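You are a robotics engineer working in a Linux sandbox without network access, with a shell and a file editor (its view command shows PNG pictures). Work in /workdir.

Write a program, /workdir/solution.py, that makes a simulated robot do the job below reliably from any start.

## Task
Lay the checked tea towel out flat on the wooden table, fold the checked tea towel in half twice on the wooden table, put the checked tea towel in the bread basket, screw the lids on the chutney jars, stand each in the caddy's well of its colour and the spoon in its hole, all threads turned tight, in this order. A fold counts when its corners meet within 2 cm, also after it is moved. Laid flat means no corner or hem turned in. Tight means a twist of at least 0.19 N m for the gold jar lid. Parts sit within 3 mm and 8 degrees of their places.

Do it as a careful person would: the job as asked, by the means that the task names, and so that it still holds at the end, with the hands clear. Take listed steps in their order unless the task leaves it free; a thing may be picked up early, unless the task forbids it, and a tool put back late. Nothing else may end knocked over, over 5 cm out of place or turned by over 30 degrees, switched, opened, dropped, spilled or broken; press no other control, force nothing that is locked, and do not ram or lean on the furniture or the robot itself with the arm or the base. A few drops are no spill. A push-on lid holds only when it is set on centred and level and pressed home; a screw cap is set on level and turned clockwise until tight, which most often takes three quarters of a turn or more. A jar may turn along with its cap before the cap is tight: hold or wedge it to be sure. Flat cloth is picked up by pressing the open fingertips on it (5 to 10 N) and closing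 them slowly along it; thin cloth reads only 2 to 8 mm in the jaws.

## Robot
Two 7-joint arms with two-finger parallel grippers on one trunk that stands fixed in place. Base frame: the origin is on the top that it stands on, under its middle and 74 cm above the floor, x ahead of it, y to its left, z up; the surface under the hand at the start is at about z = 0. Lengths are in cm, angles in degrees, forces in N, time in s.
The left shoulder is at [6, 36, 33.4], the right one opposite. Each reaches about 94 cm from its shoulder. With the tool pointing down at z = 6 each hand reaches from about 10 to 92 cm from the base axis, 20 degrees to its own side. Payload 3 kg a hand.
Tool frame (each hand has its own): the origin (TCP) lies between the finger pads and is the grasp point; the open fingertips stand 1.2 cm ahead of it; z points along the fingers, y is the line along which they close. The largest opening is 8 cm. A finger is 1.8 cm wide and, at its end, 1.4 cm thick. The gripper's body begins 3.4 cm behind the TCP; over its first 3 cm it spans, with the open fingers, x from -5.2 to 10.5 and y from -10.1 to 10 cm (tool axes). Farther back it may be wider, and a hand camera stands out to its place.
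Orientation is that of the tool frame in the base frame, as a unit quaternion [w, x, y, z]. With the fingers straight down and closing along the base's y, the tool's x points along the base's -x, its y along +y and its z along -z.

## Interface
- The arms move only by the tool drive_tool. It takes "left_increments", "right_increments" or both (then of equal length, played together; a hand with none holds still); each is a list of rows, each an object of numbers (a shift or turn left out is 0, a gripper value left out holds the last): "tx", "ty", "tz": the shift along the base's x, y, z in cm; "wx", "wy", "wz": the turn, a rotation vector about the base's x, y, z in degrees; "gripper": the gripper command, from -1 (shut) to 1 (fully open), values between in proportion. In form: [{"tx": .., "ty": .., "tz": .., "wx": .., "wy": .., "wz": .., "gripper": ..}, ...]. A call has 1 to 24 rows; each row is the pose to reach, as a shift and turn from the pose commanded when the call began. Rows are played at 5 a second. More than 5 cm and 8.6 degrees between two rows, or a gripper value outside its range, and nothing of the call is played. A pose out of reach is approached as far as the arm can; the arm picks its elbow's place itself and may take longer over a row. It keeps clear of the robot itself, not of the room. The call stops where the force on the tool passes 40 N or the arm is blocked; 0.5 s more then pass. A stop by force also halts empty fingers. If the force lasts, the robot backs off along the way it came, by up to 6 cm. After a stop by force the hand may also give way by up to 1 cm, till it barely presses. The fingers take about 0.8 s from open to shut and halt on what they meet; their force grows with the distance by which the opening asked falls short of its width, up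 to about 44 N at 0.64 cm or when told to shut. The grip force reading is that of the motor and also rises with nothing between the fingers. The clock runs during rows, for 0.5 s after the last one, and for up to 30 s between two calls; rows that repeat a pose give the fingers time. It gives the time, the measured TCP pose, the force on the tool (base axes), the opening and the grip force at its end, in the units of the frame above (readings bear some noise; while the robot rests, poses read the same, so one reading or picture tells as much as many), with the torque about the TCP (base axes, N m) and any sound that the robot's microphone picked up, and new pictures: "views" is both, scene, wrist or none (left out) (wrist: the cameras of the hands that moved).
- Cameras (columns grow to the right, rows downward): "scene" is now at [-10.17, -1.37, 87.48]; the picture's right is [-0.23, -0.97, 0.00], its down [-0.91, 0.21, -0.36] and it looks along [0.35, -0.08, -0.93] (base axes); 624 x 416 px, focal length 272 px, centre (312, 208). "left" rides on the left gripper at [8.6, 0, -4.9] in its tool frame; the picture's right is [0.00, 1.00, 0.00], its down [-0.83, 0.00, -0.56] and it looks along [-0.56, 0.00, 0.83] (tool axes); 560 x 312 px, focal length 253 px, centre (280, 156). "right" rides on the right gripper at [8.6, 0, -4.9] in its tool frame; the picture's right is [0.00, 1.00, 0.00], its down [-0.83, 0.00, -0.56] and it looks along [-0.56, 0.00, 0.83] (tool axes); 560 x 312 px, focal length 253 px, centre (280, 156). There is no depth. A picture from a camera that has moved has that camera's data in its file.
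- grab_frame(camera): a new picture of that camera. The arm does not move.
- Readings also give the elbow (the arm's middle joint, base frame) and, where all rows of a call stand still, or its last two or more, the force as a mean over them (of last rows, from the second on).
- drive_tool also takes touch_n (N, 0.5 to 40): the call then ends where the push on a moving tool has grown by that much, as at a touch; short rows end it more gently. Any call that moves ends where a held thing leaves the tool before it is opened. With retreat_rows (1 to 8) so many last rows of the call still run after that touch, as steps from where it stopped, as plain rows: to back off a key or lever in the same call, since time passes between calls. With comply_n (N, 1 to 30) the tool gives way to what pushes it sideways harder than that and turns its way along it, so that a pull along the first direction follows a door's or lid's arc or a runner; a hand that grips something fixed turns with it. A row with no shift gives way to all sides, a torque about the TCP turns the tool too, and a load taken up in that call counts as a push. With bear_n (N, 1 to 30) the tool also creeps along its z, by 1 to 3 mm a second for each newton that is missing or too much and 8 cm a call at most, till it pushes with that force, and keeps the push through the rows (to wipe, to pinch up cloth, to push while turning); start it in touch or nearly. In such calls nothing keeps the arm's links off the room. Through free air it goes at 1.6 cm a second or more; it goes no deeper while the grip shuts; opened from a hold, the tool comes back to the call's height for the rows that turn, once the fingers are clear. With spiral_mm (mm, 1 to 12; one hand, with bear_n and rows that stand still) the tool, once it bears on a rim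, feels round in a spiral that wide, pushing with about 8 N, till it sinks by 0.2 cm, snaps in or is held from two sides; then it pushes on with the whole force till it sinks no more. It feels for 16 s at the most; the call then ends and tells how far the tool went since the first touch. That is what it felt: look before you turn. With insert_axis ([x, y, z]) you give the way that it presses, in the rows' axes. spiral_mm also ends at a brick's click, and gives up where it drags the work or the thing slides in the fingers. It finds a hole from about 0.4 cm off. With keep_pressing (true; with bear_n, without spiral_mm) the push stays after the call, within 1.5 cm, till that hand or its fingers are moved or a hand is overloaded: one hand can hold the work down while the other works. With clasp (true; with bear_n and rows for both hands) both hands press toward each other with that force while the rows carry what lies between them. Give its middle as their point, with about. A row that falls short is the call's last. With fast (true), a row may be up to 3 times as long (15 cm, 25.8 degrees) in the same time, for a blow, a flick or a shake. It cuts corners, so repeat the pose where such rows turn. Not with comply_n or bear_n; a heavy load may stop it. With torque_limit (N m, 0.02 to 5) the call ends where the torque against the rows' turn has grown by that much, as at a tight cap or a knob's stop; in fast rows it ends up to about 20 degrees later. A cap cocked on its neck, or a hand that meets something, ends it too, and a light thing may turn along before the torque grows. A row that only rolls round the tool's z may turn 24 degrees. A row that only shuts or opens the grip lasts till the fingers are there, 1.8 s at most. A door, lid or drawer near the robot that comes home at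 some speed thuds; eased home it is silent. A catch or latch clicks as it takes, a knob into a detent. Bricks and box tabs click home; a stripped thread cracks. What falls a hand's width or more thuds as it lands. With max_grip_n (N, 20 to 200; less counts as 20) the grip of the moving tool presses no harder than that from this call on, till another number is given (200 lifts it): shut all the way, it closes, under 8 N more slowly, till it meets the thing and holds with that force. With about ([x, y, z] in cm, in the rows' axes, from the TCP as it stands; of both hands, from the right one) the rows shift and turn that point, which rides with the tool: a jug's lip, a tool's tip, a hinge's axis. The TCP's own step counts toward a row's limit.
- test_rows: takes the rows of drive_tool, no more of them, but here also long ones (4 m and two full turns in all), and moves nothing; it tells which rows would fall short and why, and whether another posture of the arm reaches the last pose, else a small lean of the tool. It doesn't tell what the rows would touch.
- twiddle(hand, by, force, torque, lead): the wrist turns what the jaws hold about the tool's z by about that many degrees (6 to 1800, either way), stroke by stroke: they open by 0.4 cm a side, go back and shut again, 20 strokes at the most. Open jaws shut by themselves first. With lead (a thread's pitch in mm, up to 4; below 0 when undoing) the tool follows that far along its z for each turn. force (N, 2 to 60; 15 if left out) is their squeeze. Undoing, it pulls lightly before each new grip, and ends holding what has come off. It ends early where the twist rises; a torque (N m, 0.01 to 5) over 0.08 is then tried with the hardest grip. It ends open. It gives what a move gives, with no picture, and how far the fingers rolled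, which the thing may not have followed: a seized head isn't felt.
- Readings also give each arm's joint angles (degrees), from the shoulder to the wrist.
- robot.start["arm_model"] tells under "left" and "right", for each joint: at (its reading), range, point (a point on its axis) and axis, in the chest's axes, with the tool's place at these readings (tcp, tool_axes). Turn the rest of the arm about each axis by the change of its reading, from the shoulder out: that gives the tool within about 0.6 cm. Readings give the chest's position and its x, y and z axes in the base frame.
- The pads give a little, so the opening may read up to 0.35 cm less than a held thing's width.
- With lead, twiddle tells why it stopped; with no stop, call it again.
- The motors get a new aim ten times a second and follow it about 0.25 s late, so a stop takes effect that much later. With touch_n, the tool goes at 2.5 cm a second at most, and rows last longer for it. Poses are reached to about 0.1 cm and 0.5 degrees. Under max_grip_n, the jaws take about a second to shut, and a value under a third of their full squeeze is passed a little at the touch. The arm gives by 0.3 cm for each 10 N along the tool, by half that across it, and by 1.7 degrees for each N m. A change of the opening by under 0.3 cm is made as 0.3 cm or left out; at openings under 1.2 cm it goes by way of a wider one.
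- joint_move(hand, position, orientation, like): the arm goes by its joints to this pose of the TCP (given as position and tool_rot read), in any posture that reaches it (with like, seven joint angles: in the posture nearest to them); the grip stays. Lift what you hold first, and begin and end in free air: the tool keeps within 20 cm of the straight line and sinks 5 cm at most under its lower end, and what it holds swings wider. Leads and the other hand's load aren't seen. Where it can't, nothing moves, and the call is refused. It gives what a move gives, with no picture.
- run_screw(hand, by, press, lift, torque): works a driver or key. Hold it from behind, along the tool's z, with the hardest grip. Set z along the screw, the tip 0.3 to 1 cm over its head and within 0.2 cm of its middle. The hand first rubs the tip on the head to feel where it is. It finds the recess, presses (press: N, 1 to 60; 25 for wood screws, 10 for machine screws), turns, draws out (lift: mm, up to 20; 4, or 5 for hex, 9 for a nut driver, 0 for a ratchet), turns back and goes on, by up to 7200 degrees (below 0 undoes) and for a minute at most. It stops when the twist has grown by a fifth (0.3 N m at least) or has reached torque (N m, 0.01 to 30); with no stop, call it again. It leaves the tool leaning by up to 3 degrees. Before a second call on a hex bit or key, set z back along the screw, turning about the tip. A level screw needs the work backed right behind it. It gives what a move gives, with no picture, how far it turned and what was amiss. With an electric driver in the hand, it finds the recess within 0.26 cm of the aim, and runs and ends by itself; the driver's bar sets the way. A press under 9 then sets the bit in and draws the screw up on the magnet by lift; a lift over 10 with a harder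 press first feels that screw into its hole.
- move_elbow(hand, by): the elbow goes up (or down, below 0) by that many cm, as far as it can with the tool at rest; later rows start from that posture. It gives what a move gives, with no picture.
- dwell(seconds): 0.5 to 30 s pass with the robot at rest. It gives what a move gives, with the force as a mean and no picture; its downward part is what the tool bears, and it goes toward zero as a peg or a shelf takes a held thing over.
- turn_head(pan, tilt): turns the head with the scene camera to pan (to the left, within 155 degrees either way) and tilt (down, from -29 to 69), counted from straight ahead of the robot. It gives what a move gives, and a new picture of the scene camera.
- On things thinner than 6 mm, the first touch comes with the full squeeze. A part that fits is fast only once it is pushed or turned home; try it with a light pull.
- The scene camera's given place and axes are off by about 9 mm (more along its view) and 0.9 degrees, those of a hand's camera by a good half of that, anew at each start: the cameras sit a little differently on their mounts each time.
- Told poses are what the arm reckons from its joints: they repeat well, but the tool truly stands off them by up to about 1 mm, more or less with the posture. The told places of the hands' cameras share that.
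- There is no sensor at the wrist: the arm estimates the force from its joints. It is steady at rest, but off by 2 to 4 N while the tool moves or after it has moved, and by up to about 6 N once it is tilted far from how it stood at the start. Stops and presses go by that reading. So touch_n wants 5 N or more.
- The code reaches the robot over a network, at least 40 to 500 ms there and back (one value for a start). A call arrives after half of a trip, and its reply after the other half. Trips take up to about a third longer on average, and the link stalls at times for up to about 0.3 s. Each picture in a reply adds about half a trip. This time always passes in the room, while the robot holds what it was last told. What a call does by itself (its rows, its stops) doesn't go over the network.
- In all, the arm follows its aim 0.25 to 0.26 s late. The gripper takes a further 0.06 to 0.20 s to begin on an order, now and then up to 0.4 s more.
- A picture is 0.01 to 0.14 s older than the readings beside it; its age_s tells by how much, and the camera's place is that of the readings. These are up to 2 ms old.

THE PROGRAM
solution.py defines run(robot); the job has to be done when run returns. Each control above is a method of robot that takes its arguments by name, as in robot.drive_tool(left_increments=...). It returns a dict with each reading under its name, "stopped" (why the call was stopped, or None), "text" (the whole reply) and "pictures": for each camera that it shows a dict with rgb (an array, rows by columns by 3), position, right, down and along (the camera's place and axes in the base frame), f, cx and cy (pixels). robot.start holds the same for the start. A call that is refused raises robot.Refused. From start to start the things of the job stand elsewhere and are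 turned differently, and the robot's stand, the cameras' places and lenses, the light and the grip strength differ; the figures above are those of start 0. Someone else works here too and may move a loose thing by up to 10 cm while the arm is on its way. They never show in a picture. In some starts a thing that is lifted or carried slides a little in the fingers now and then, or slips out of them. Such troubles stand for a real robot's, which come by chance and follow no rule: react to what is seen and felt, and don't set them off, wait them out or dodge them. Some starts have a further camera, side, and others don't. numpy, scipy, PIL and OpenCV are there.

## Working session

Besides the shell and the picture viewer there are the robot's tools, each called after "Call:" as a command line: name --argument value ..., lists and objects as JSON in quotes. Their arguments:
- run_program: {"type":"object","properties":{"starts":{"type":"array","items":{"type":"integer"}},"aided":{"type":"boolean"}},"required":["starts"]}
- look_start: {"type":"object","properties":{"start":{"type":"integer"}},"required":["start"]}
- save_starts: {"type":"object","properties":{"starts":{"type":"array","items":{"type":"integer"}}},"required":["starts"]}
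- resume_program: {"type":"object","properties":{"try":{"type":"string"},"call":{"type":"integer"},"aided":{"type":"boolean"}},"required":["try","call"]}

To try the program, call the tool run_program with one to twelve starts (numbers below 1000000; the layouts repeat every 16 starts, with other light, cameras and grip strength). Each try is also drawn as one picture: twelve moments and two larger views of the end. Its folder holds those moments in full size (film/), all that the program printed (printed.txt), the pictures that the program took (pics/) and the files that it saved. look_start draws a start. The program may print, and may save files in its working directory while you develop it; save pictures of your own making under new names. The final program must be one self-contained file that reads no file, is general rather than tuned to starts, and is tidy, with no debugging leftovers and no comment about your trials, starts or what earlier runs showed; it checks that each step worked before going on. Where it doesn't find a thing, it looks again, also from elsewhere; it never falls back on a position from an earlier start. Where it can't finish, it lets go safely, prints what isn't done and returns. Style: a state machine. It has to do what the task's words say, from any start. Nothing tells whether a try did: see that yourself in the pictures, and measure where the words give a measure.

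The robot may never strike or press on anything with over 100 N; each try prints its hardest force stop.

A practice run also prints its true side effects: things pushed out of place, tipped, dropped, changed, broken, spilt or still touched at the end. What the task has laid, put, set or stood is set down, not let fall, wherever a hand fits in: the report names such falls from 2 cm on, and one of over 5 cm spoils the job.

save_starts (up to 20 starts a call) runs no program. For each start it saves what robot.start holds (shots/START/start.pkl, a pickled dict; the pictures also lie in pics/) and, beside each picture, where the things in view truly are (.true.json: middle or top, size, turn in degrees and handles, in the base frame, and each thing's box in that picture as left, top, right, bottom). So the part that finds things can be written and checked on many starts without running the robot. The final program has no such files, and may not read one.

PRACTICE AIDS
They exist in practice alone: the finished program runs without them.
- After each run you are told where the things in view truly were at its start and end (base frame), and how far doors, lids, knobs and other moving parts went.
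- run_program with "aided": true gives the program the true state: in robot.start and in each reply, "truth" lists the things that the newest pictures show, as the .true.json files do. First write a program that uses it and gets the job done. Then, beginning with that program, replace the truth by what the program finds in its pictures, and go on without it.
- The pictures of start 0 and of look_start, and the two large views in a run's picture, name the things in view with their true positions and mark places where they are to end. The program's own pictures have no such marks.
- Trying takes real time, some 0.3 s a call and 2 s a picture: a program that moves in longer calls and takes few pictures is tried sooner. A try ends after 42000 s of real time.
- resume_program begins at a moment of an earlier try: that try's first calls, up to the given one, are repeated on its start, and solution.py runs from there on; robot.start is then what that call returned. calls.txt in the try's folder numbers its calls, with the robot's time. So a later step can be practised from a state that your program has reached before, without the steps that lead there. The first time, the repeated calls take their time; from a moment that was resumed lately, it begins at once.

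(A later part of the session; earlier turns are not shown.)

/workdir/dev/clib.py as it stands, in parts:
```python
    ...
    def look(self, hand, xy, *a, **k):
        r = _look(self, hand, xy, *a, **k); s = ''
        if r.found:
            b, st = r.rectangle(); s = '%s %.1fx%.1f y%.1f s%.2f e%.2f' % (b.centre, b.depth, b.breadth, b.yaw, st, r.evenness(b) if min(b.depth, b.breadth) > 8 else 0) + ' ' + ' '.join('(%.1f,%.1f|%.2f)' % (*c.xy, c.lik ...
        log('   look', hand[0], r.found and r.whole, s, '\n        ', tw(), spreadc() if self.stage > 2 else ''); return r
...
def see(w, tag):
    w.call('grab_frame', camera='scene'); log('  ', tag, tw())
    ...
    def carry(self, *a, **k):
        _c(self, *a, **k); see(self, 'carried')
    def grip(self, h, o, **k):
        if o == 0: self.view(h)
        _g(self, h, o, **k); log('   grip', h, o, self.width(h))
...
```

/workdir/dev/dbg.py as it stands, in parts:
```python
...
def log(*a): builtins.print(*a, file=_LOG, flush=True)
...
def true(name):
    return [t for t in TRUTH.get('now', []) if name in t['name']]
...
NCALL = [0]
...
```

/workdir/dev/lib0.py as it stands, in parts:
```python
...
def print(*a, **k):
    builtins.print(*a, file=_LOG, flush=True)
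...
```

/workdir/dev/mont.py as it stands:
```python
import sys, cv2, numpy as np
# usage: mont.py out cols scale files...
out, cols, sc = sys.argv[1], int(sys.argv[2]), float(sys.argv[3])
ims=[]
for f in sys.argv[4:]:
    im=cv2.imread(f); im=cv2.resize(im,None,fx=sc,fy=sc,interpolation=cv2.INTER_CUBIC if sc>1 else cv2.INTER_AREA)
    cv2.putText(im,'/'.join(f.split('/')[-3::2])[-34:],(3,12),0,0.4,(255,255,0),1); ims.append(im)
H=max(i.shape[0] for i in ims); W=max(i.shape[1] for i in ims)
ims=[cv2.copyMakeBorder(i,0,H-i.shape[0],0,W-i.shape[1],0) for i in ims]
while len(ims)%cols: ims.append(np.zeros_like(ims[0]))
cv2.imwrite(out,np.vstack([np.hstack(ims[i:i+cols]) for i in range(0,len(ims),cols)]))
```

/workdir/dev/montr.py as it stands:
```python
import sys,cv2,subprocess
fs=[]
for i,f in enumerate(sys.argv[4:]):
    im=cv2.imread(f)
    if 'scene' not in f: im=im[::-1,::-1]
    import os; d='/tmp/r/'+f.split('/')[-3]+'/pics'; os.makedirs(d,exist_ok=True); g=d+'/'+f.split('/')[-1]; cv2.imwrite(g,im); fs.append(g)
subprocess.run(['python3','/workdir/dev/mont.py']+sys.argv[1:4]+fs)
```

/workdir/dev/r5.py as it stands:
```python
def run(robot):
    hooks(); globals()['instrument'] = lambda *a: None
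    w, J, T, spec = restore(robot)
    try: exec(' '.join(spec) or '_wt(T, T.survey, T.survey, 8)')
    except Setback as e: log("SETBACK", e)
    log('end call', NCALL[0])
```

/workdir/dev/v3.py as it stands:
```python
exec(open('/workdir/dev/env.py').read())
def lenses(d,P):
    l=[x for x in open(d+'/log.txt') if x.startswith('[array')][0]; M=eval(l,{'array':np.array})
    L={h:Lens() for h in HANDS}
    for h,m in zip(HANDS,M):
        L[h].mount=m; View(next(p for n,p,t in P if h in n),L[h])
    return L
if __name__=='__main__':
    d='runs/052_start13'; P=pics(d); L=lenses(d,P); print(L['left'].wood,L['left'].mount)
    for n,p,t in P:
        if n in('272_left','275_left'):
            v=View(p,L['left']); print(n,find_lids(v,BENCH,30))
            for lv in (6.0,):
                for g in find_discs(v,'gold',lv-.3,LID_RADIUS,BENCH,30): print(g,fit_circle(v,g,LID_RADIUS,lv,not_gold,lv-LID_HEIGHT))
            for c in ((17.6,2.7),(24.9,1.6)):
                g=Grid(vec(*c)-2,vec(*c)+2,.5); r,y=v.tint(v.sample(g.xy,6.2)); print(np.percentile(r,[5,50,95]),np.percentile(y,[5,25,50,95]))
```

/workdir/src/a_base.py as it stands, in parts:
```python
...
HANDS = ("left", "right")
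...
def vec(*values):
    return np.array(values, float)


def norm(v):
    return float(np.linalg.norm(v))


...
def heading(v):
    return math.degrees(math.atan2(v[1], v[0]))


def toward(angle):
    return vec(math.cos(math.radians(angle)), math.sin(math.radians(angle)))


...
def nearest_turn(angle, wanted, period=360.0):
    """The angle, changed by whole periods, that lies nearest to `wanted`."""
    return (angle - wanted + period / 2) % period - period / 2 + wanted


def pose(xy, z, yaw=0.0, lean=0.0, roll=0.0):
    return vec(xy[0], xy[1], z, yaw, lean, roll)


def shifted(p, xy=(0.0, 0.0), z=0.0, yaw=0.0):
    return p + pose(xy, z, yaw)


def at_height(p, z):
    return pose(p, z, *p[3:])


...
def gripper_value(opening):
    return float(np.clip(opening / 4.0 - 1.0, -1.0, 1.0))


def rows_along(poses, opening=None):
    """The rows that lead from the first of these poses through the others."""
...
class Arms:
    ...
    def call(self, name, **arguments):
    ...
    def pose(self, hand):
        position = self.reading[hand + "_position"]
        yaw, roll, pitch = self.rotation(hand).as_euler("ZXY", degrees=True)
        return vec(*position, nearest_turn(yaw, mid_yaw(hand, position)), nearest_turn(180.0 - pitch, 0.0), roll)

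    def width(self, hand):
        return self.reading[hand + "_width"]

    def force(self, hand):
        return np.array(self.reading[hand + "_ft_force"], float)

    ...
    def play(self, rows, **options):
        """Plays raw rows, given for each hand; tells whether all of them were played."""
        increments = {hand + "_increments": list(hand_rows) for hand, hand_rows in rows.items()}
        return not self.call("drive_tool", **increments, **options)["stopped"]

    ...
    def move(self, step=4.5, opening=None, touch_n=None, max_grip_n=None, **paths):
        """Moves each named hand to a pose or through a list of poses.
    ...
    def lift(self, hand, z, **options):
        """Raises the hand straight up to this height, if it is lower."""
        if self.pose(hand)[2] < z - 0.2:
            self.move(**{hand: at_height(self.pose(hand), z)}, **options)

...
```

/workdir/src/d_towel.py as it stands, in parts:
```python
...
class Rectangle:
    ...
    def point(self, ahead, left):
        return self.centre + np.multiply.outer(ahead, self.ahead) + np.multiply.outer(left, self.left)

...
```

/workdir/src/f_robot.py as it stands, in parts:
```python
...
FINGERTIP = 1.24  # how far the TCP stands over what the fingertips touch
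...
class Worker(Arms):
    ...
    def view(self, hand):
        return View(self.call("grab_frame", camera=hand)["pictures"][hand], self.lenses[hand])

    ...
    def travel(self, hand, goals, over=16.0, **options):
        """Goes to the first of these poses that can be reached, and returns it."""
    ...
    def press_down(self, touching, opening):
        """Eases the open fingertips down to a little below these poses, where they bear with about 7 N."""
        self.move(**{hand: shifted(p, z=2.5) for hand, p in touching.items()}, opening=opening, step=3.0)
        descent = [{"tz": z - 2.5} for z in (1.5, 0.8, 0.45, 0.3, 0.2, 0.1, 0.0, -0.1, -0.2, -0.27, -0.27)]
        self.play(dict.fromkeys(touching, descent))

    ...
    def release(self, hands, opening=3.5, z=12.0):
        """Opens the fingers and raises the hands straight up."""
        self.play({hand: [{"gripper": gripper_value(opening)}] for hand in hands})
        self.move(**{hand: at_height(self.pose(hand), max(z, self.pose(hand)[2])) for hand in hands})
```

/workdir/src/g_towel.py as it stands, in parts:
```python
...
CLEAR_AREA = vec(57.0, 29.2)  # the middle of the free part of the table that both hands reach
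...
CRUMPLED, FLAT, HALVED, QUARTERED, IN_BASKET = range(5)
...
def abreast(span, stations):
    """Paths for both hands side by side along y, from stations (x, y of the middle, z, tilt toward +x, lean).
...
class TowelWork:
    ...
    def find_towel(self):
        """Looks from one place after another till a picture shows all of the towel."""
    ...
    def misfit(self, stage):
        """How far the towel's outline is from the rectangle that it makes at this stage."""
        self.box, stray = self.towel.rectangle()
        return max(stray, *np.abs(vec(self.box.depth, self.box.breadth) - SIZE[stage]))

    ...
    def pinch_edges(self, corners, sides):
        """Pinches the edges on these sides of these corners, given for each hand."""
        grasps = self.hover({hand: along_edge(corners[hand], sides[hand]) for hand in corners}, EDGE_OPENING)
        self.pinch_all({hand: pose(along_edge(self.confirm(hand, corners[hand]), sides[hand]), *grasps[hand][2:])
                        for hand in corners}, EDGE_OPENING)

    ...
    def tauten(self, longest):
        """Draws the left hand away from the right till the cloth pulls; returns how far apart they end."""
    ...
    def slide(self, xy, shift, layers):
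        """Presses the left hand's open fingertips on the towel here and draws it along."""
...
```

View /tmp/m.png

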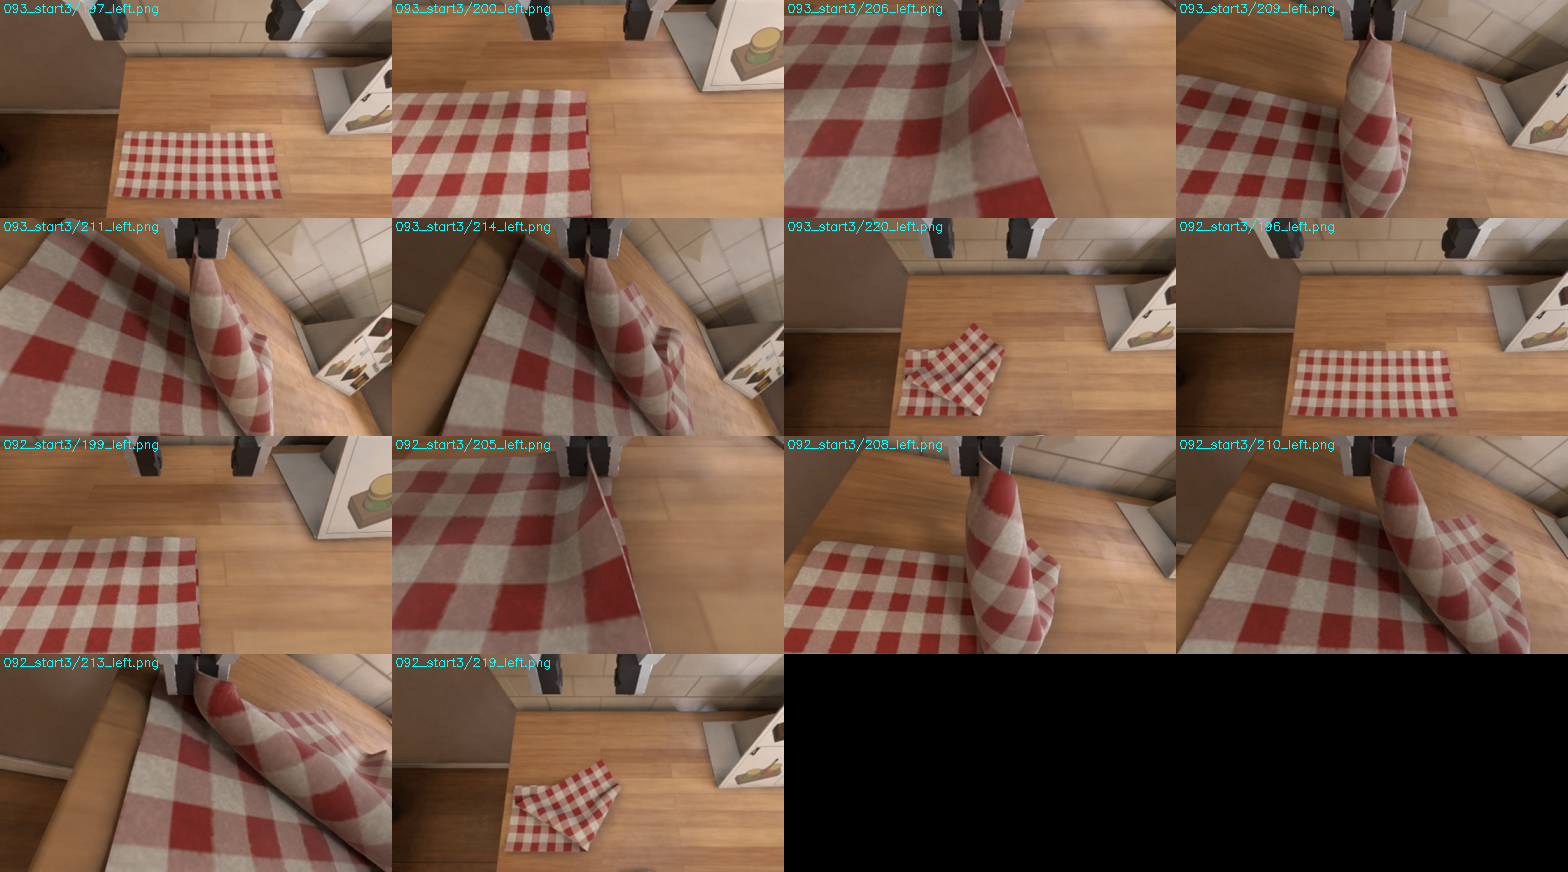

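```bash
cd /workdir && cat dev/v6.py; cat dev/ls.sh; N=14 dev/ls.sh 090 | cut -c1-200
```

```text
# usage: v6.py cols run[:a-b,c]... : maps of towel pictures using logged mounts
exec(open('/workdir/dev/v4.py').read().split("if __name__")[0])
import sys,warnings; warnings.simplefilter('ignore')
def loglens(d):
    L={h:Lens() for h in HANDS}
    for line in open('runs/%s/log.txt'%d):
        k,_,v=line.partition(' ')
        if k=='MOUNTS':
            for l,m in zip(L.values(),eval(v)): l.mount=np.array(m)
        if k=='WOOD':
            for l,m in zip(L.values(),eval(v)): l.wood=np.array(m)
    return L
if __name__=='__main__':
  ims=[];lab=[]
  for d in sys.argv[2:]:
    d,*sel=d.split(':'); P=pics('runs/'+d); L=loglens(d)
    for n,p,t in P:
        k=int(n.split('_')[0])
        if 'scene' in n or (sel and not any(int(a.split('-')[0])<=k<=int(a.split('-')[-1]) for a in sel[0].split(','))) or (not sel and k<56): continue
        if not sel and p['position'][2]<25: continue
        v=View(p,L[n.split('_')[1]]); c=v.ground(vec(280,115),0); tw=tt(t or [],'towel')
        lo,hi=((34,0),(80,52)) if c[1]>0 else (c-(23,26),c+(23,26))
        T=Towel(v,(vec(*lo)+hi)/2); ims.append(draw(v,T,lo,hi,.17,tw[0]['own_corners'] if tw else None,.5)); lab.append(d[:3]+'/'+d[9:]+' '+n)
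  grid(ims,int(sys.argv[1]),'/tmp/m.png',lab)
#!/bin/bash
# compact log: states, looks (first line + corners), setbacks
cd /workdir/runs; for d in "$@"; do for s in ${d}*; do echo "== $s"; grep -v '^MOUNTS\|^WOOD\|^POSTS\|^variant' $s/log.txt | sed -E 's/\([0-9.,-]+\|[0-9.]+\) ?//g' | awk '{ if ($0 ~ /^         open/) printf " | %s", substr($0,10,110); else printf "\n%s", substr($0,1,150) }' | head -${N:-70}; echo; done; done
== 090_start2

survey  51.5 call 50
   look l False [ 24.17 -26.39] 23.4x18.5 y-25.0 s6.13 e0.17  | open 0.31 top 6.3 [[19.6,-16.6,0.1],[14.1,-22.2,2.0],[29.0,-35.4,0.3],[36.9,-20.6,0.1]] 
hang_from_corner  54.9 call 59
   pinch l [  33.98  -22.58 -146.45] w0.20
stretch_diagonal  83.0 call 70
   look r False [47.81 26.43] 30.7x15.9 y-39.5 s10.02 e0.15  | open 0.46 top 14.5 [[47.9,22.0,0.1],[56.5,10.3,0.1],[37.8,40.0,0.3],[54.6,54.1,14.5]] 
   pinch r [ 55.24  13.75 108.68] w0.22
   taut 44.9 [-0.1 -3.3 -1.7]
spread_from_edge  120.8 call 87
   look l True [49.64 28.71] 20.0x37.7 y-2.5 s7.99 e0.14  | open 0.53 top 3.3 [[61.9,20.9,0.1],[41.9,6.6,0.1],[63.5,32.6,0.1],[38.7,50.6,0.1]] 
   pinch l [  61.06   32.01 -133.33] w0.23
   taut 32.0 [-0.9 -1.2 -0.7]
survey  160.4 call 104

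== 090_start3

survey  56.8 call 50
   look l False [ 24.23 -26.55] 23.4x18.6 y-24.6 s6.23 e0.16  | open 0.31 top 6.3 [[19.6,-16.6,0.1],[14.1,-22.2,2.0],[29.0,-35.4,0.3],[36.9,-20.6,0.1]] 
hang_from_corner  61.2 call 59
   pinch l [  34.04  -22.56 -147.18] w0.22
stretch_diagonal  95.8 call 70
   look r False [50.08 23.83] 22.1x16.9 y-39.5 s6.98 e0.58  | open 0.43 top 14.5 [[48.7,21.8,0.1],[53.5,9.3,0.1],[41.3,41.3,0.4],[54.5,53.9,14.5]] 
   pinch r [52.87 13.03 97.38] w0.22
   taut 44.9 [-1.4 -1.6 -1.4]
spread_from_edge  136.1 call 87
   look l True [49.59 29.24] 20.1x36.4 y2.3 s7.97 e0.17  | open 0.52 top 3.1 [[62.2,21.9,0.1],[41.8,4.6,0.1],[63.2,34.0,0.1],[37.9,50.7,1.6]] 
   pinch l [  60.92   33.36 -123.96] w0.22
   taut 32.0 [-0.9 -2.1 -0.1]
survey  171.8 call 104

== 090_start6

survey  56.1 call 50
   look l False [ 24.5  -26.45] 23.5x18.6 y-24.9 s6.22 e0.21  | open 0.31 top 6.3 [[19.6,-16.6,0.1],[14.1,-22.2,2.0],[29.0,-35.4,0.3],[36.9,-20.6,0.1]] 
hang_from_corner  60.4 call 59
   pinch l [  34.14  -22.59 -146.54] w0.20
stretch_diagonal  91.2 call 70
   look r False [47.96 24.35] 20.3x20.4 y-38.1 s2.73 e0.35  | open 0.44 top 14.4 [[47.2,21.5,0.1],[49.2,9.6,0.5],[44.5,32.6,0.1],[54.5,54.1,14.4]] 
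   pinch r [48.86 13.35 94.46] w0.25
   taut 45.0 [-0.1 -0.3  0.2]
spread_from_edge  129.4 call 87
   look l True [49.99 28.89] 19.2x38.2 y-1.3 s8.49 e0.13  | open 0.52 top 3.1 [[61.9,20.9,0.1],[40.0,4.2,2.8],[63.3,32.0,0.1],[39.3,51.3,0.4]] 
   pinch l [  60.94   31.64 -133.25] w0.24
   taut 32.0 [-1.   2.2  0.1]
survey  166.5 call 104

== 090_start8

survey  58.3 call 50
   look l False [ 24.13 -26.26] 23.8x18.2 y-25.9 s6.58 e0.13  | open 0.31 top 6.3 [[19.6,-16.6,0.1],[14.1,-22.2,2.0],[29.0,-35.4,0.3],[36.9,-20.6,0.1]] 
hang_from_corner  62.7 call 59
   pinch l [  33.92  -22.47 -147.14] w0.21
stretch_diagonal  93.1 call 70
   look r False [50.22 24.49] 20.8x19.2 y-29.7 s6.52 e0.26  | open 0.42 top 14.8 [[49.7,21.7,0.1],[55.2,10.8,0.5],[43.3,35.0,0.9],[54.2,54.0,14.8]] 
   pinch r [ 53.94  14.35 109.24] w0.24
   taut 44.9 [-0.6 -1.2 -1.3]
spread_from_edge  137.8 call 87
   look l True [49.39 28.76] 19.4x38.2 y-1.2 s8.16 e0.13  | open 0.53 top 3.4 [[61.6,21.3,0.1],[40.0,4.2,0.1],[63.2,32.4,0.1],[38.8,51.2,0.8]] 
   pinch l [  60.59   31.9  -133.8 ] w0.24
   taut 32.0 [-1.7 -1.  -3.3]
survey  178.4 call 104
```

```bash
cd /workdir && for s in 2 3 6 8; do ls runs/090_start$s/pics/*.png | sed 's/.*\///' | awk -F_ '$1>=80 && $1<=175' | tr '\n' ' '; echo; done; cat dev/v4.py | head -30
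```

```text
086_right.png 089_right.png 108_left.png 111_left.png 133_left.png 140_right.png 141_left.png 158_left.png 167_left.png 
088_right.png 091_right.png 109_left.png 113_left.png 134_left.png 141_right.png 142_left.png 160_left.png 167_left.png 
088_right.png 091_right.png 109_left.png 113_left.png 135_left.png 142_right.png 143_left.png 161_left.png 169_left.png 
088_right.png 091_right.png 109_left.png 113_left.png 133_left.png 140_right.png 141_left.png 160_left.png 168_left.png 
exec(open("/workdir/dev/v3.py").read().split("if __"+"name__")[0])
import json,time
def load(f):
    j=json.load(open(f[:-4]+'.json')); j['rgb']=cv2.imread(f)[...,::-1].copy(); return j
def draw(v,T,lo=(34,-2),hi=(80,52),cell=.15,truth=None,least=0):
    g=Grid(lo,hi,cell); im=np.nan_to_num(v.sample(g.xy,.15)); im=np.ascontiguousarray(np.clip(im*150/np.percentile(im,90),0,255).astype(np.uint8))
    px=lambda p:tuple(np.rint((np.array(p[:2])-g.low)/cell).astype(int).tolist())
    if T.found:
        for p in T.outline: cv2.circle(im,px(p),0,(0,255,255))
        for c in T.corners(least):
            cv2.line(im,px(c.xy),px(c.xy+3*toward(c.inward)),(0,255,0),1); cv2.putText(im,'%.2f'%c.likeness,px(c.xy+vec(-2,-.5)),0,.38,(255,255,255))
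    for k,c in enumerate(truth if truth is not None else []):
        cv2.circle(im,px(c),2,(0,0,255),-1); cv2.putText(im,str(k),px(np.array(c[:2])+vec(.5,2)),0,.38,(80,80,255))
    return im
if __name__=='__main__':
    F=sorted(glob.glob('runs/014_start*/pics/0[2-9]*right.png'))[:7]+['runs/014_start1/pics/052_left.png','runs/014_start9/pics/037_left.png','runs/033_start9/pics/072_left.png','runs/021_start9/pics/075_left.png',sorted(glob.glob('runs/029_start9/pics/*left.png'))[-1]]
    ims=[];lab=[]
    for f in F:
        v=View(load(f),Lens()); t=time.time(); T=Towel(v,vec(57,26),last_row=250); s=''
        if T.found:
            b,st=T.rectangle(); s='%.1fx%.1f y%.1f s%.2f e%.2f'%(b.depth,b.breadth,b.yaw,st,T.evenness(b)); T.corners()
        print(f,s,round(time.time()-t,2)); ims.append(draw(v,T)); lab.append(s)
    grid(ims,4,'/tmp/m.png',lab)
```

```bash
cd /workdir && python3 dev/v6.py 4 090_start2:108,133,158 090_start3:109,134,160 090_start6:109,135,161 090_start8:109,133,160 && python3 -c "
import cv2,numpy as np
im=cv2.imread('/tmp/m.png'); print(im.shape)"; python3 dev/v6.py 6 090_start2:108,133,158 090_start3:109,134,160 090_start6:109,135,161 090_start8:109,133,160
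```

```text
(918, 1084, 3)
```

View /tmp/m.png

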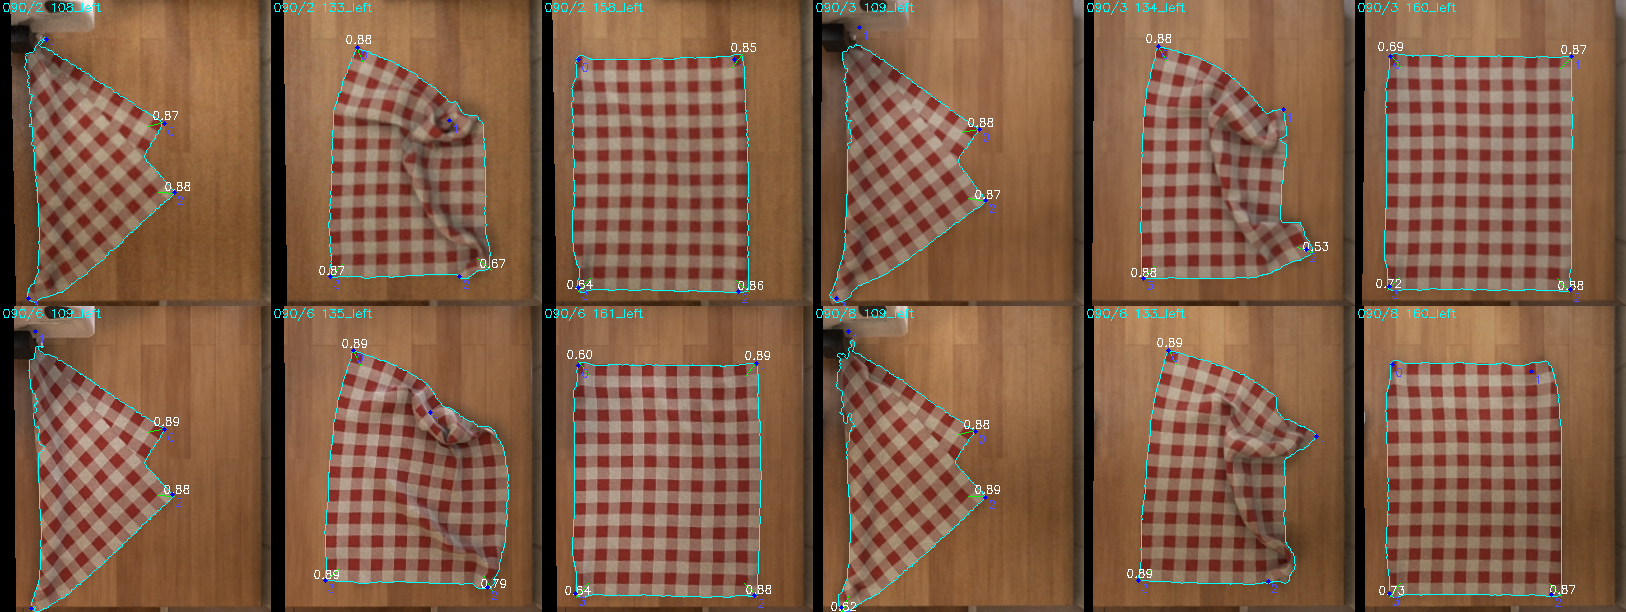

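```bash
cd /workdir
cat dev/clib.py; cat dev/build.sh; cat dev/full.py; cat dev/spy.py | head -30; cat dev/tp.py
```

```text
MOUNTS = {}
def tw():
    t = true('towel'); return '' if not t else 'open %.2f top %.1f ' % (t[0]['lies_open'], t[0]['top_z']) + str(t[0]['own_corners']).replace(' ', '')
def instrument(w, T):
    _look = TowelWork.look
    def look(self, hand, xy, *a, **k):
        r = _look(self, hand, xy, *a, **k); s = ''
        if r.found:
            b, st = r.rectangle(); s = '%s %.1fx%.1f y%.1f s%.2f e%.2f' % (b.centre, b.depth, b.breadth, b.yaw, st, r.evenness(b) if min(b.depth, b.breadth) > 8 else 0) + ' ' + ' '.join('(%.1f,%.1f|%.2f)' % (*c.xy, c.likeness) for c in r.corners(.6))
        log('   look', hand[0], r.found and r.whole, s, '\n        ', tw(), spreadc() if self.stage > 2 else ''); return r
    TowelWork.look = look
    _p = Worker.pinch
    def pinch(self, g, *a, **k):
        try: return _p(self, g, *a, **k)
        finally: log('   pinch', *['%s %s w%.2f' % (h[0], g[h][[0, 1, 3]], self.width(h)) for h in g])
    Worker.pinch = pinch
    _t = TowelWork.tauten
    def taut(self, l):
        r = _t(self, l); log('   taut %.1f' % r, self.worker.force('left')); return r
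    TowelWork.tauten = taut
def machine(w, T, state, limit=14, stop=()):
    n = 0
    while state and n < limit and state.__name__ not in stop:
        n += 1; log(state.__name__, w.reading['time_s'], 'call', NCALL[0])
        try: state = state()
        except Setback as e:
            log('SETBACK', e)
            try: T.recover()
            except Setback as e: log('SETBACK in recover', e)
            state = T.survey
    log('end', w.reading['time_s'], 'call', NCALL[0], round(time.time() - _T0))
    pickle.dump(TRUTH.get('all'), open('truth.pkl', 'wb'))
def restore(robot):
    """dev/resume.txt: one line per resume, 'rundir stage laid state stop1,stop2'"""
    spec = open('/workdir/dev/resume.txt').read().split('\n')[variant()].split(); log(spec)
    w = Worker(robot); w.reading = dict(w.reading); w.reading['pictures'] = pickle.load(open('/workdir/shots/0/start.pkl', 'rb'))['pictures']
    J = JarWork(w); T = TowelWork(w); instrument(w, T)
    for line in open('/workdir/runs/%s/log.txt' % spec[0]):
        k, _, v = line.partition(' ')
        if k in ('MOUNTS', 'WOOD', 'POSTS'): log(line.strip()); v = eval(v)
        if k == 'MOUNTS':
            for l, m in zip(w.lenses.values(), v): l.mount = np.array(m)
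        if k == 'WOOD':
            for l, m in zip(w.lenses.values(), v): l.wood = np.array(m)
        if k == 'POSTS': T.posts = [tuple(p) for p in v]
    T.place = CLEAR_AREA; T.stage = int(spec[1]); T.laid = bool(int(spec[2])); NCALL[0] = int(spec[3])
    if 'left_position' not in w.reading: w.call('dwell', seconds=0.5)
    return w, J, T, spec[4:]
def see(w, tag):
    w.call('grab_frame', camera='scene'); log('  ', tag, tw())
def watch(w):
    _c, _g = Worker.carry, Worker.grip
    def carry(self, *a, **k):
        _c(self, *a, **k); see(self, 'carried')
    def grip(self, h, o, **k):
        if o == 0: self.view(h)
        _g(self, h, o, **k); log('   grip', h, o, self.width(h))
    Worker.carry, Worker.grip = carry, grip
#!/bin/bash
cd /workdir; cat src/[a-y]_*.py dev/dbg.py "$@" > solution.py; python3 -m py_compile solution.py && (python3 -m pyflakes solution.py 2>/dev/null | head)
_run, _wt = run, work_through
def hook(cls, name, after=None):
    f = getattr(cls, name)
    def g(self, *a, **k):
        log(name, getattr(self, 'colour', ''), self.worker.reading['time_s'], 'call', NCALL[0])
        try: r = f(self, *a, **k)
        except Setback as e: log('SETBACK', e); raise
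        if after: after(self)
        return r
    g.__name__ = name; setattr(cls, name, g)
def hooks():
    instrument(None, None)
    for n in 'survey hang_from_corner stretch_diagonal spread_from_edge spread_from_side lay_flat smooth bring_back fold_once fold_again recover'.split(): hook(TowelWork, n)
    hook(TowelWork, 'put_in_basket'); hook(TowelWork, 'check_basket', lambda T: log('   BASKET', T.basket.centre, T.basket.yaw, tw(), spreadc()))
    for n in 'take_spoon cap_jar screw_lid reseat_lid stand_jar stand_spoon check_result recover'.split(): hook(JarWork, n)
    _g = Worker.grip
    def grip(self, h, o, **k):
        _g(self, h, o, **k)
        if o == 0: log('   grip', h, self.width(h))
    Worker.grip = grip
    _fb = find_basket
    def fb(view, near, reach):
        r = _fb(view, near, reach); t = [x for x in true('basket') if 'centre' in x]
        log('   basket', r and (r.centre, r.yaw), t and (t[0]['centre'][:2], t[0]['yaw'] + 90)); return r
    globals()['find_basket'] = fb
def work_through(work, state, *a):
    if isinstance(work, TowelWork):
        w = work.worker; log('MOUNTS', [l.mount.tolist() for l in w.lenses.values()]); log('WOOD', [l.wood.tolist() for l in w.lenses.values()]); log('POSTS', np.array(work.posts).tolist())
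    return _wt(work, state, *a)
def run(robot):
    hooks()
    import traceback, sys; sys.stdout = _LOG
    try: _run(robot)
    except Exception: log(traceback.format_exc()); builtins.print('CRASH', file=sys.__stdout__)
    finally:
        log('end call', NCALL[0], round(time.time() - _T0)); pickle.dump(TRUTH.get('all'), open('truth.pkl', 'wb'))
import sys,cv2,glob,numpy as np
ims=[]
for d in sys.argv[2:]:
    n=int(sys.argv[1]); fs=sorted(glob.glob('/workdir/runs/%s*/pics/*_left.png'%d),key=lambda f:int(f.split('/')[-1].split('_')[0]))[-n:]
    for f in fs:
        im=cv2.imread(f)[20:150,200:400]; im=cv2.resize(im,None,fx=2,fy=2,interpolation=cv2.INTER_CUBIC); cv2.putText(im,d+' '+f.split('/')[-1],(3,12),0,0.4,(255,255,0),1); ims.append(im)
while len(ims)%3: ims.append(np.zeros_like(ims[0]))
cv2.imwrite('/tmp/m.png',np.vstack([np.hstack(ims[i:i+3]) for i in range(0,len(ims),3)]))
BOX = {'081': Rectangle(vec(54.82, 24.93), 4.7, 20.2, 16.1), '082': Rectangle(vec(55.98, 24.75), 2.3, 20.2, 16.2)}
def spy(w, x, y=44):
    for lean in (-56, -48, -40):
        try:
            w.travel('left', pose((x, y), 7.6, 90, lean), over=14, opening=8); log('spy', lean); return
        except Setback as e: log(e)
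def hang_log(w, hand='right'):
    w.call('grab_frame', camera='scene'); c = np.array(true('towel')[0]['own_corners']); p = w.pose(hand)
    log('  HANG w%.2f' % w.width(hand), 'len', p[2] - c[:, 2], 'y', c[:, 1] - p[1], 'x', c[:, 0] - p[0])
def tpinch(w, box, op=5.0, inset=3.9, thick=0.35, stay=1.0, press=0.27, hold=0.0, lean=0, look=False, side=0.0):
    """stay 1: inner finger stays; 0 symmetric; -1 outer stays"""
    base = box.point(inset - op / 2 - box.depth / 2, side)
    def at(k, dz):
        r = math.atan2(thick, max(k, 1.5) + 1.4)
        tip = FINGERTIP * math.cos(math.radians(lean)) + 0.9 * math.sin(math.radians(abs(lean)))
        return pose(base + stay * box.ahead * (op - max(k, .8)) / 2, tip + 0.35 - (k / 2) * math.sin(r) + dz, box.yaw + 90, lean, -math.degrees(r))
    w.move(right=at(op, 4.0), opening=op); w.move(right=at(op, 2.5), opening=op, step=1.5)
    if look: w.view('left')
    w.play({'right': rows_along([at(op, 2.5)] + [at(op, z) for z in (1.5, .8, .45, .3, .2, .1, 0, -.4 * press, -.75 * press, -press, -press)])})
    log('  F', w.force('right'), w.pose('right'), 'z0 %.2f' % at(op, 0)[2])
    ks = np.r_[np.linspace(op, 0, 9)[1:], 0, 0]
    parts = [ks[:3], ks[3:5], ks[5:]] if look else [ks]
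    last = at(op, -press)
    for part in parts:
        if look: w.view('left')
        start = last.copy(); start[2] = w.pose('right')[2]
        rows = rows_along([start] + [at(k, -press + hold) for k in part]); last = at(part[-1], -press)
        for i, (r, k) in enumerate(zip(rows, part)): r['gripper'] = gripper_value(k); r['tx'] += .001 * i
        w.play({'right': rows}); log('  F', w.force('right'), w.pose('right')[2], w.width('right'))
    if look: w.view('left')
    w.move(right=at_height(w.pose('right'), 3.5), opening=0, step=1.5)
    if look: w.view('left')
def lift_hang(w, box):
    held = w.pose('right'); held[5] = 0
    w.carry(right=[shifted(at_height(held, 12), 2 * box.ahead), pose(held[:2] + 8 * box.ahead, 25, 90, 0, 0)], step=2.5); hang_log(w)
def t1(w, key, look=False, **k):
    box = BOX[key]
    if look: spy(w, box.point(-box.depth / 2, 0)[0] + 1)
    tpinch(w, box, look=look, **k); lift_hang(w, box)
```

```bash
cd /workdir && cat > dev/f3.py <<'E'
def gauge(w, hand, pts, yaw=0):
    for xy in pts:
        w.move(**{hand: [at_height(w.pose(hand), 6), pose(xy, 6, yaw)]}, opening=1.0)
        w.press_down({hand: pose(xy, 1.35, yaw)}, 1.0); log('  gauge', xy, w.pose(hand), w.force(hand))
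    w.lift(hand, 8)
def sweep(w, grasps, opening, thick, press=0.27):
    """grasps: hand -> (pin, yaw, lean, out)"""
    def at(hand, width):
        pin, yaw, lean, out = grasps[hand]; roll = math.atan2(thick, max(width, 1.5) + 1.4); l = math.radians(abs(lean))
        return pose(pin + out * max(width, 0.8) / 2 * toward(yaw + 90), FINGERTIP * math.cos(l) + 0.9 * math.sin(l) + thick - width / 2 * math.sin(roll), yaw, lean, -out * math.degrees(roll))
    w.press_down({h: at(h, opening) for h in grasps}, opening)
    for h in grasps: log('  F', h, w.force(h), w.reading[h + '_torque'], w.pose(h), at(h, opening))
    widths = np.r_[np.linspace(opening, 0, 11)[1:], 0, 0]
    rows = {h: rows_along([at_height(at(h, opening), w.pose(h)[2])] + [shifted(at(h, k), z=-press) for k in widths]) for h in grasps}
    w.play({h: [dict(row, gripper=gripper_value(k), tx=row["tx"] + 0.001 * i) for i, (row, k) in enumerate(zip(rows[h], widths))] for h in grasps})
    for h in grasps: log('  F', h, w.force(h), w.width(h), w.reading['stopped'])
    w.move(**{h: pose(w.pose(h), 3.5, *grasps[h][1:3]) for h in grasps}, opening=0, step=1.5); log('  sweep w', *[w.width(h) for h in grasps])
def corners_true(w):
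    w.call('grab_frame', camera='scene'); return np.array(true('towel')[0]['own_corners'])
def shift_strip(T, y=31.9, g=True):
    w = T.worker; T.find_towel(); T.misfit(HALVED); box = T.box
    if g: gauge(w, 'left', [box.point(box.depth / 2 - 2, 0), box.point(box.depth / 2 + 3, 0)], -90)
    T.slide(box.point(0, 12), vec(47.4, y) - box.centre, 2); T.find_towel(); T.misfit(HALVED); log('call', NCALL[0])
def fold2k(T, inset=4.3, op=5.5, thick=0.27, ll=22, rl=14, top=26, back=4.1, z=2.4, stop=0):
    w = T.worker; T.find_towel(); T.misfit(HALVED); box = T.box; L = box.breadth
    a, b = 1.9 - box.depth / 2, box.depth / 2 - 1.7; span = b - a; log('span', span)
    G = {'right': (box.point(a, inset - L / 2), box.yaw, rl, -1), 'left': (box.point(b, inset - L / 2), box.yaw - 180, ll, 1)}
    def Q(s, h, roll=0, dx=0): return {'right': pose(box.point(a + dx, s - L / 2), h, box.yaw, rl, roll), 'left': pose(box.point(b + dx, s - L / 2), h, box.yaw - 180, ll, -roll)}
    def path(*st): return {h: [Q(*s)[h] for s in st] for h in HANDS}
    w.move(left=[pose((58, 36), 30, -90), pose((58, 34), 20, box.yaw - 180, ll), Q(inset - op / 2, 10)['left']], opening=op)
    w.travel('right', Q(inset - op / 2, 10)['right'], over=12, opening=op); w.view('left'); w.view('right')
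    sweep(w, G, op, thick); w.view('left'); w.view('right'); see(w, 'pinched')
    if stop: return
    w.carry(**path((inset, 8), (2.5, 16), (2.0, top)), step=2.5); see(w, 'lifted'); w.view('left'); w.view('right')
    c = corners_true(w); far = c[np.argsort(c[:, 1])[2:], :2].mean(axis=0) - box.point(box.depth / 2, -L / 2); S, dx = far @ box.left, far @ box.ahead; log('  end at', S, dx)
    w.carry(**path((S - 19, 19.5), (S - 13, 16.5, 0, dx), (S - back - 3, 9, 0, dx)), step=2.0); see(w, 'over'); w.view('left'); w.view('right')
    c = corners_true(w); far = c[np.argsort(c[:, 2])[:2], :2].mean(axis=0) - box.point(box.depth / 2, -L / 2); S, dx = far @ box.left, far @ box.ahead; log('  end at', S, dx)
    w.carry(**path((S - back - 0.7, z + 2, 0, dx), (S - back, z, 0, dx)), step=1.5); see(w, 'placed'); w.view('left'); w.view('right'); log('call', NCALL[0])
    w.grip(HANDS, 5.5); see(w, 'opened'); w.view('left'); w.view('right')
    w.release(HANDS, 5.5); T.stage = QUARTERED; T.find_towel(); log('call', NCALL[0])
def pass1(T, longest=35, end=((46, 5, 0, 0), (43, 2.2, 0, 0))):
    worker = T.worker
    T.towel = towel = T.look("left", CLEAR_AREA, 47); held = worker.pose("right")[:2]
    corners = [corner for corner in towel.corners() if 31.5 < norm(corner.xy - held) < 40 and corner.xy[0] > held[0] + 8]
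    side = math.copysign(1, nearest_turn(heading(held - corners[0].xy) - corners[0].inward, 0))
    T.pinch_edges({"left": corners[0]}, {"left": side})
    worker.carry(left=[at_height(worker.pose("left"), 8)], right=[pose((44, 10), 10, 90)])
    worker.carry(**abreast(29, [(48, 26, 22, 0, 0), (50, 26, 34, 10, 10)]))
    span = T.tauten(longest); y = 11.7 + span / 2
    worker.carry(**abreast(span, [(56, y, 34, 25, 15), (72, y, 33, 55, 15)]), step=4.0); see(worker, 'hang'); log('call', NCALL[0])
    worker.carry(**abreast(span, [(72, y, 29, 55, 15), (67, y, 26, 45, 15), (57, y, 16.5, 20, 10)] + [(x, y, z, t, l) for x, z, t, l in end]), step=2.5)
    see(worker, 'laid'); worker.view('left'); worker.view('right'); log('call', NCALL[0])
    worker.grip(HANDS, 5.0); worker.release(HANDS, 5.0); T.place = CLEAR_AREA; T.find_towel(); log('call', NCALL[0])
E
cat > dev/resume.txt <<'E'
090_start3 2 1 159 shift_strip(T);fold2k(T)
090_start2 0 0 87 pass1(T)
090_start8 0 0 87 pass1(T)
E
echo 0 > dev/variant.txt; dev/build.sh dev/clib.py dev/flib.py dev/f3.py src/z_main.py dev/full.py dev/r5.py; sed -n 85,90p runs/090_start2/calls.txt | cut -c1-150
```

```text
85 118.3 s drive_tool
86 119.5 s drive_tool
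87 120.8 s drive_tool
88 120.9 s test_rows
89 124.7 s drive_tool
90 124.7 s grab_frame
```

Call:
resume_program --try "091_start3" --call 159 --aided true

```text
start 3: the program ran to its end; ended at 385 s after 60 calls; force stops 0; side effects: none; picture: runs/094_start3/film.png
truly, at the start (base frame, cm): checked tea towel middle [22.6, -24.2, 1.8], its own corners [[19.6, -16.6, 0.1], [14.1, -22.2, 2.0], [29.0, -35.4, 0.3], [36.9, -20.6, 0.1]], 31% lying open; wooden table top [36.9, -26.2, 0.0], turned -90.0 degrees; wooden caddy middle [20.5, 2.7, 1.2], turned -87.0 degrees; cilantro chutney jar middle [31.0, 18.0, 3.0], turned -86.0 degrees; tomato chutney jar middle [23.2, 17.5, 3.0], turned -86.0 degrees; chutney spoon middle [19.5, 14.1, 6.3], turned -86.0 degrees; gold jar lid middle [15.4, 17.0, 1.1], turned -86.0 degrees; gold jar lid middle [7.7, 16.5, 1.1], turned -86.0 degrees; leaflet middle [65.6, -25.3, 13.3], turned -88.0 degrees; bread basket middle [21.6, -57.3, 2.0], turned -91.0 degrees
truly, at the end (base frame, cm): checked tea towel middle [48.1, 23.1, 0.5], its own corners [[56.4, 30.4, 2.0], [56.5, 31.5, 1.6], [57.0, 31.2, 0.1], [56.3, 31.4, 0.1]], 26% lying open; wooden table top [36.9, -26.2, 0.0], turned -90.0 degrees; wooden caddy middle [20.5, 2.7, 1.2], turned -87.0 degrees; cilantro chutney jar middle [31.2, 19.2, 3.0], turned -92.0 degrees; tomato chutney jar middle [23.2, 17.5, 3.0], turned -86.0 degrees; chutney spoon middle [19.5, 14.1, 6.3], turned -86.0 degrees; gold jar lid middle [15.4, 17.0, 1.1], turned -86.0 degrees; gold jar lid middle [7.7, 16.5, 1.1], turned -86.0 degrees; bread basket middle [21.6, -57.3, 2.0], turned -91.0 degrees; leaflet middle [65.6, -25.3, 13.3], turned -88.0 degrees
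```

Call:
resume_program --try "090_start2" --call 87 --aided true

```text
start 2: the program ran to its end; ended at 174 s after 28 calls; force stops 0; side effects: none; picture: runs/095_start2/film.png
truly, at the start (base frame, cm): checked tea towel middle [22.6, -24.2, 1.8], its own corners [[19.6, -16.6, 0.1], [14.1, -22.2, 2.0], [29.0, -35.4, 0.3], [36.9, -20.6, 0.1]], 31% lying open; wooden table top [36.9, -26.2, 0.0], turned -90.0 degrees; bread basket top [21.6, -57.0, 0.5], turned -86.0 degrees; wooden caddy middle [20.5, 4.9, 1.2], turned -80.0 degrees; cilantro chutney jar middle [31.1, 20.7, 3.0], turned -82.0 degrees; tomato chutney jar middle [23.4, 19.6, 3.0], turned -82.0 degrees; chutney spoon middle [19.9, 15.9, 6.3], turned -82.0 degrees; gold jar lid middle [15.6, 18.5, 1.1], turned -82.0 degrees; gold jar lid middle [7.9, 17.4, 1.1], turned -82.0 degrees; leaflet middle [62.4, -21.5, 13.3], turned -91.0 degrees; bread basket middle [21.6, -57.0, 2.0], turned -86.0 degrees
truly, at the end (base frame, cm): checked tea towel middle [54.5, 27.2, 0.2], its own corners [[67.1, 6.4, 0.1], [45.4, 11.0, 0.4], [45.0, 46.7, 0.3], [71.4, 45.8, 0.5]], 86% lying open; wooden table top [36.9, -26.2, 0.0], turned -90.0 degrees; bread basket top [21.6, -57.0, 0.5], turned -86.0 degrees; wooden caddy middle [20.5, 4.9, 1.2], turned -80.0 degrees; cilantro chutney jar middle [31.1, 20.7, 3.0], turned -82.0 degrees; tomato chutney jar middle [23.4, 19.6, 3.0], turned -82.0 degrees; chutney spoon middle [19.9, 15.9, 6.3], turned -82.0 degrees; gold jar lid middle [15.6, 18.5, 1.1], turned -82.0 degrees; gold jar lid middle [7.9, 17.4, 1.1], turned -82.0 degrees; bread basket middle [21.6, -57.0, 2.0], turned -86.0 degrees; leaflet middle [62.4, -21.5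, 13.3], turned -91.0 degrees
```

```bash
cd /workdir; dev/ls.sh 094 095
```

```text
== 094_start3

['090_start3', '2', '1', '159', 'shift_strip(T);fold2k(T)']
   look l True [47.39 29.13] 16.3x39.9 y-0.4 s0.79 e0.88  | open 0.51 top 1.4 [[55.5,10.0,0.1],[55.7,9.9,0.3],[55.7,48.4,0.1],[55.3,48.4,0.1]] 
  gauge [53.52 29.09] [ 53.55  29.13   1.5  -89.84   0.08   0.08] [-2.2 -1.4 11.7]
  gauge [58.52 29.06] [ 58.54  29.01   1.28 -90.16   0.08   0.08] [ 1.2 -2.4  5.1]
   look l True [47.12 31.68] 16.2x40.4 y-2.0 s0.48 e0.94  | open 0.51 top 1.4 [[54.3,11.6,0.1],[54.5,11.5,0.3],[55.8,51.0,0.1],[55.3,51.0,0.1]] 
call 177
   look l True [47.09 31.65] 16.2x40.4 y-2.0 s0.45 e0.93  | open 0.51 top 1.4 [[54.3,11.6,0.1],[54.5,11.5,0.3],[55.8,51.0,0.1],[55.3,51.0,0.1]] 
span 12.613512989930502
  F right [-1.6 -0.7  5.7] [-0.33, 0.05, 0.0] [40.28 13.32  1.54 -2.19 13.99  1.89] [40.24 13.21  1.58 -1.98 14.    2.24]
  F left [-3.   1.6  9.8] [-0.09, -0.01, -0.01] [  52.78   12.81    1.65 -181.9    21.82   -1.97] [  52.84   12.78    1.65 -181.98   22.     -2.24]
  F right [-4.  -9.5 13. ] 0.73 None
  F left [-0.7 -5.1 12.9] 0.78 None
  sweep w 0.64 0.67
   pinched open 0.46 top 3.4 [[54.1,15.0,1.4],[54.6,14.9,1.9],[56.0,50.2,0.1],[55.4,50.3,0.4]] SPREAD 35.44
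   lifted open 0.26 top 26.4 [[54.0,13.1,24.3],[54.5,12.9,24.9],[56.7,31.6,0.1],[56.1,31.8,0.4]] SPREAD 31.14
  end at 20.58364404135067 1.1994040414940879
   over open 0.26 top 9.5 [[55.7,24.5,7.3],[56.2,24.4,8.0],[56.7,31.6,0.1],[56.1,31.8,0.4]] SPREAD 10.70
  end at 20.58364404135067 1.1994040414940879
   placed open 0.26 top 3.1 [[55.7,27.4,0.8],[56.2,27.4,1.3],[56.9,30.8,0.4],[56.3,31.1,0.5]] SPREAD 3.79
call 207
   opened open 0.26 top 3.2 [[56.1,29.0,2.4],[56.3,30.2,2.4],[57.0,31.2,0.1],[56.3,31.4,0.1]] SPREAD 3.33
   look l True [47.72 22.56] 16.3x20.3 y-7.1 s0.49 e0.68  | open 0.26 top 3.2 [[56.4,30.4,2.0],[56.5,31.5,1.6],[57.0,31.2,0.1],[56.3,31.4,0.1]] SPREAD 2.15
call 219
end call 219
== 095_start2

['090_start2', '0', '0', '87', 'pass1(T)']
   look l True [49.69 28.81] 20.0x37.8 y-2.6 s8.20 e0.14  | open 0.53 top 3.3 [[61.9,20.9,0.1],[41.9,6.6,0.1],[63.5,32.6,0.1],[38.7,50.6,0.1]] 
   pinch l [  61.14   32.05 -132.01] w0.25
   taut 33.5 [-1.2 -0.7 -0.5]
   hang open 0.14 top 33.0 [[77.9,8.1,6.6],[75.1,9.4,31.1],[73.1,46.9,32.5],[75.1,47.1,3.8]] SPREAD 46.90
call 103
   laid open 0.84 top 2.3 [[66.7,6.3,0.1],[45.0,11.1,0.1],[43.1,47.1,0.8],[71.4,45.8,0.5]] SPREAD 47.14
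call 107
   look l True [55.74 27.36] 28.1x38.8 y-4.9 s1.94 e0.48  | open 0.86 top 2.9 [[67.1,6.4,0.1],[45.4,11.0,0.4],[45.0,46.7,0.3],[71.4,45.8,0.5]] 
call 115
end call 115
```

```bash
cd /workdir && python3 dev/montr.py /tmp/m.png 4 0.7 $(ls runs/094_start3/pics/*_{left,right}.png | sort -t/ -k4 | tail -13) $(ls runs/095_start2/pics/*_{left,right}.png | sort -t/ -k4 | tail -3)
```

```text
(no output)
```

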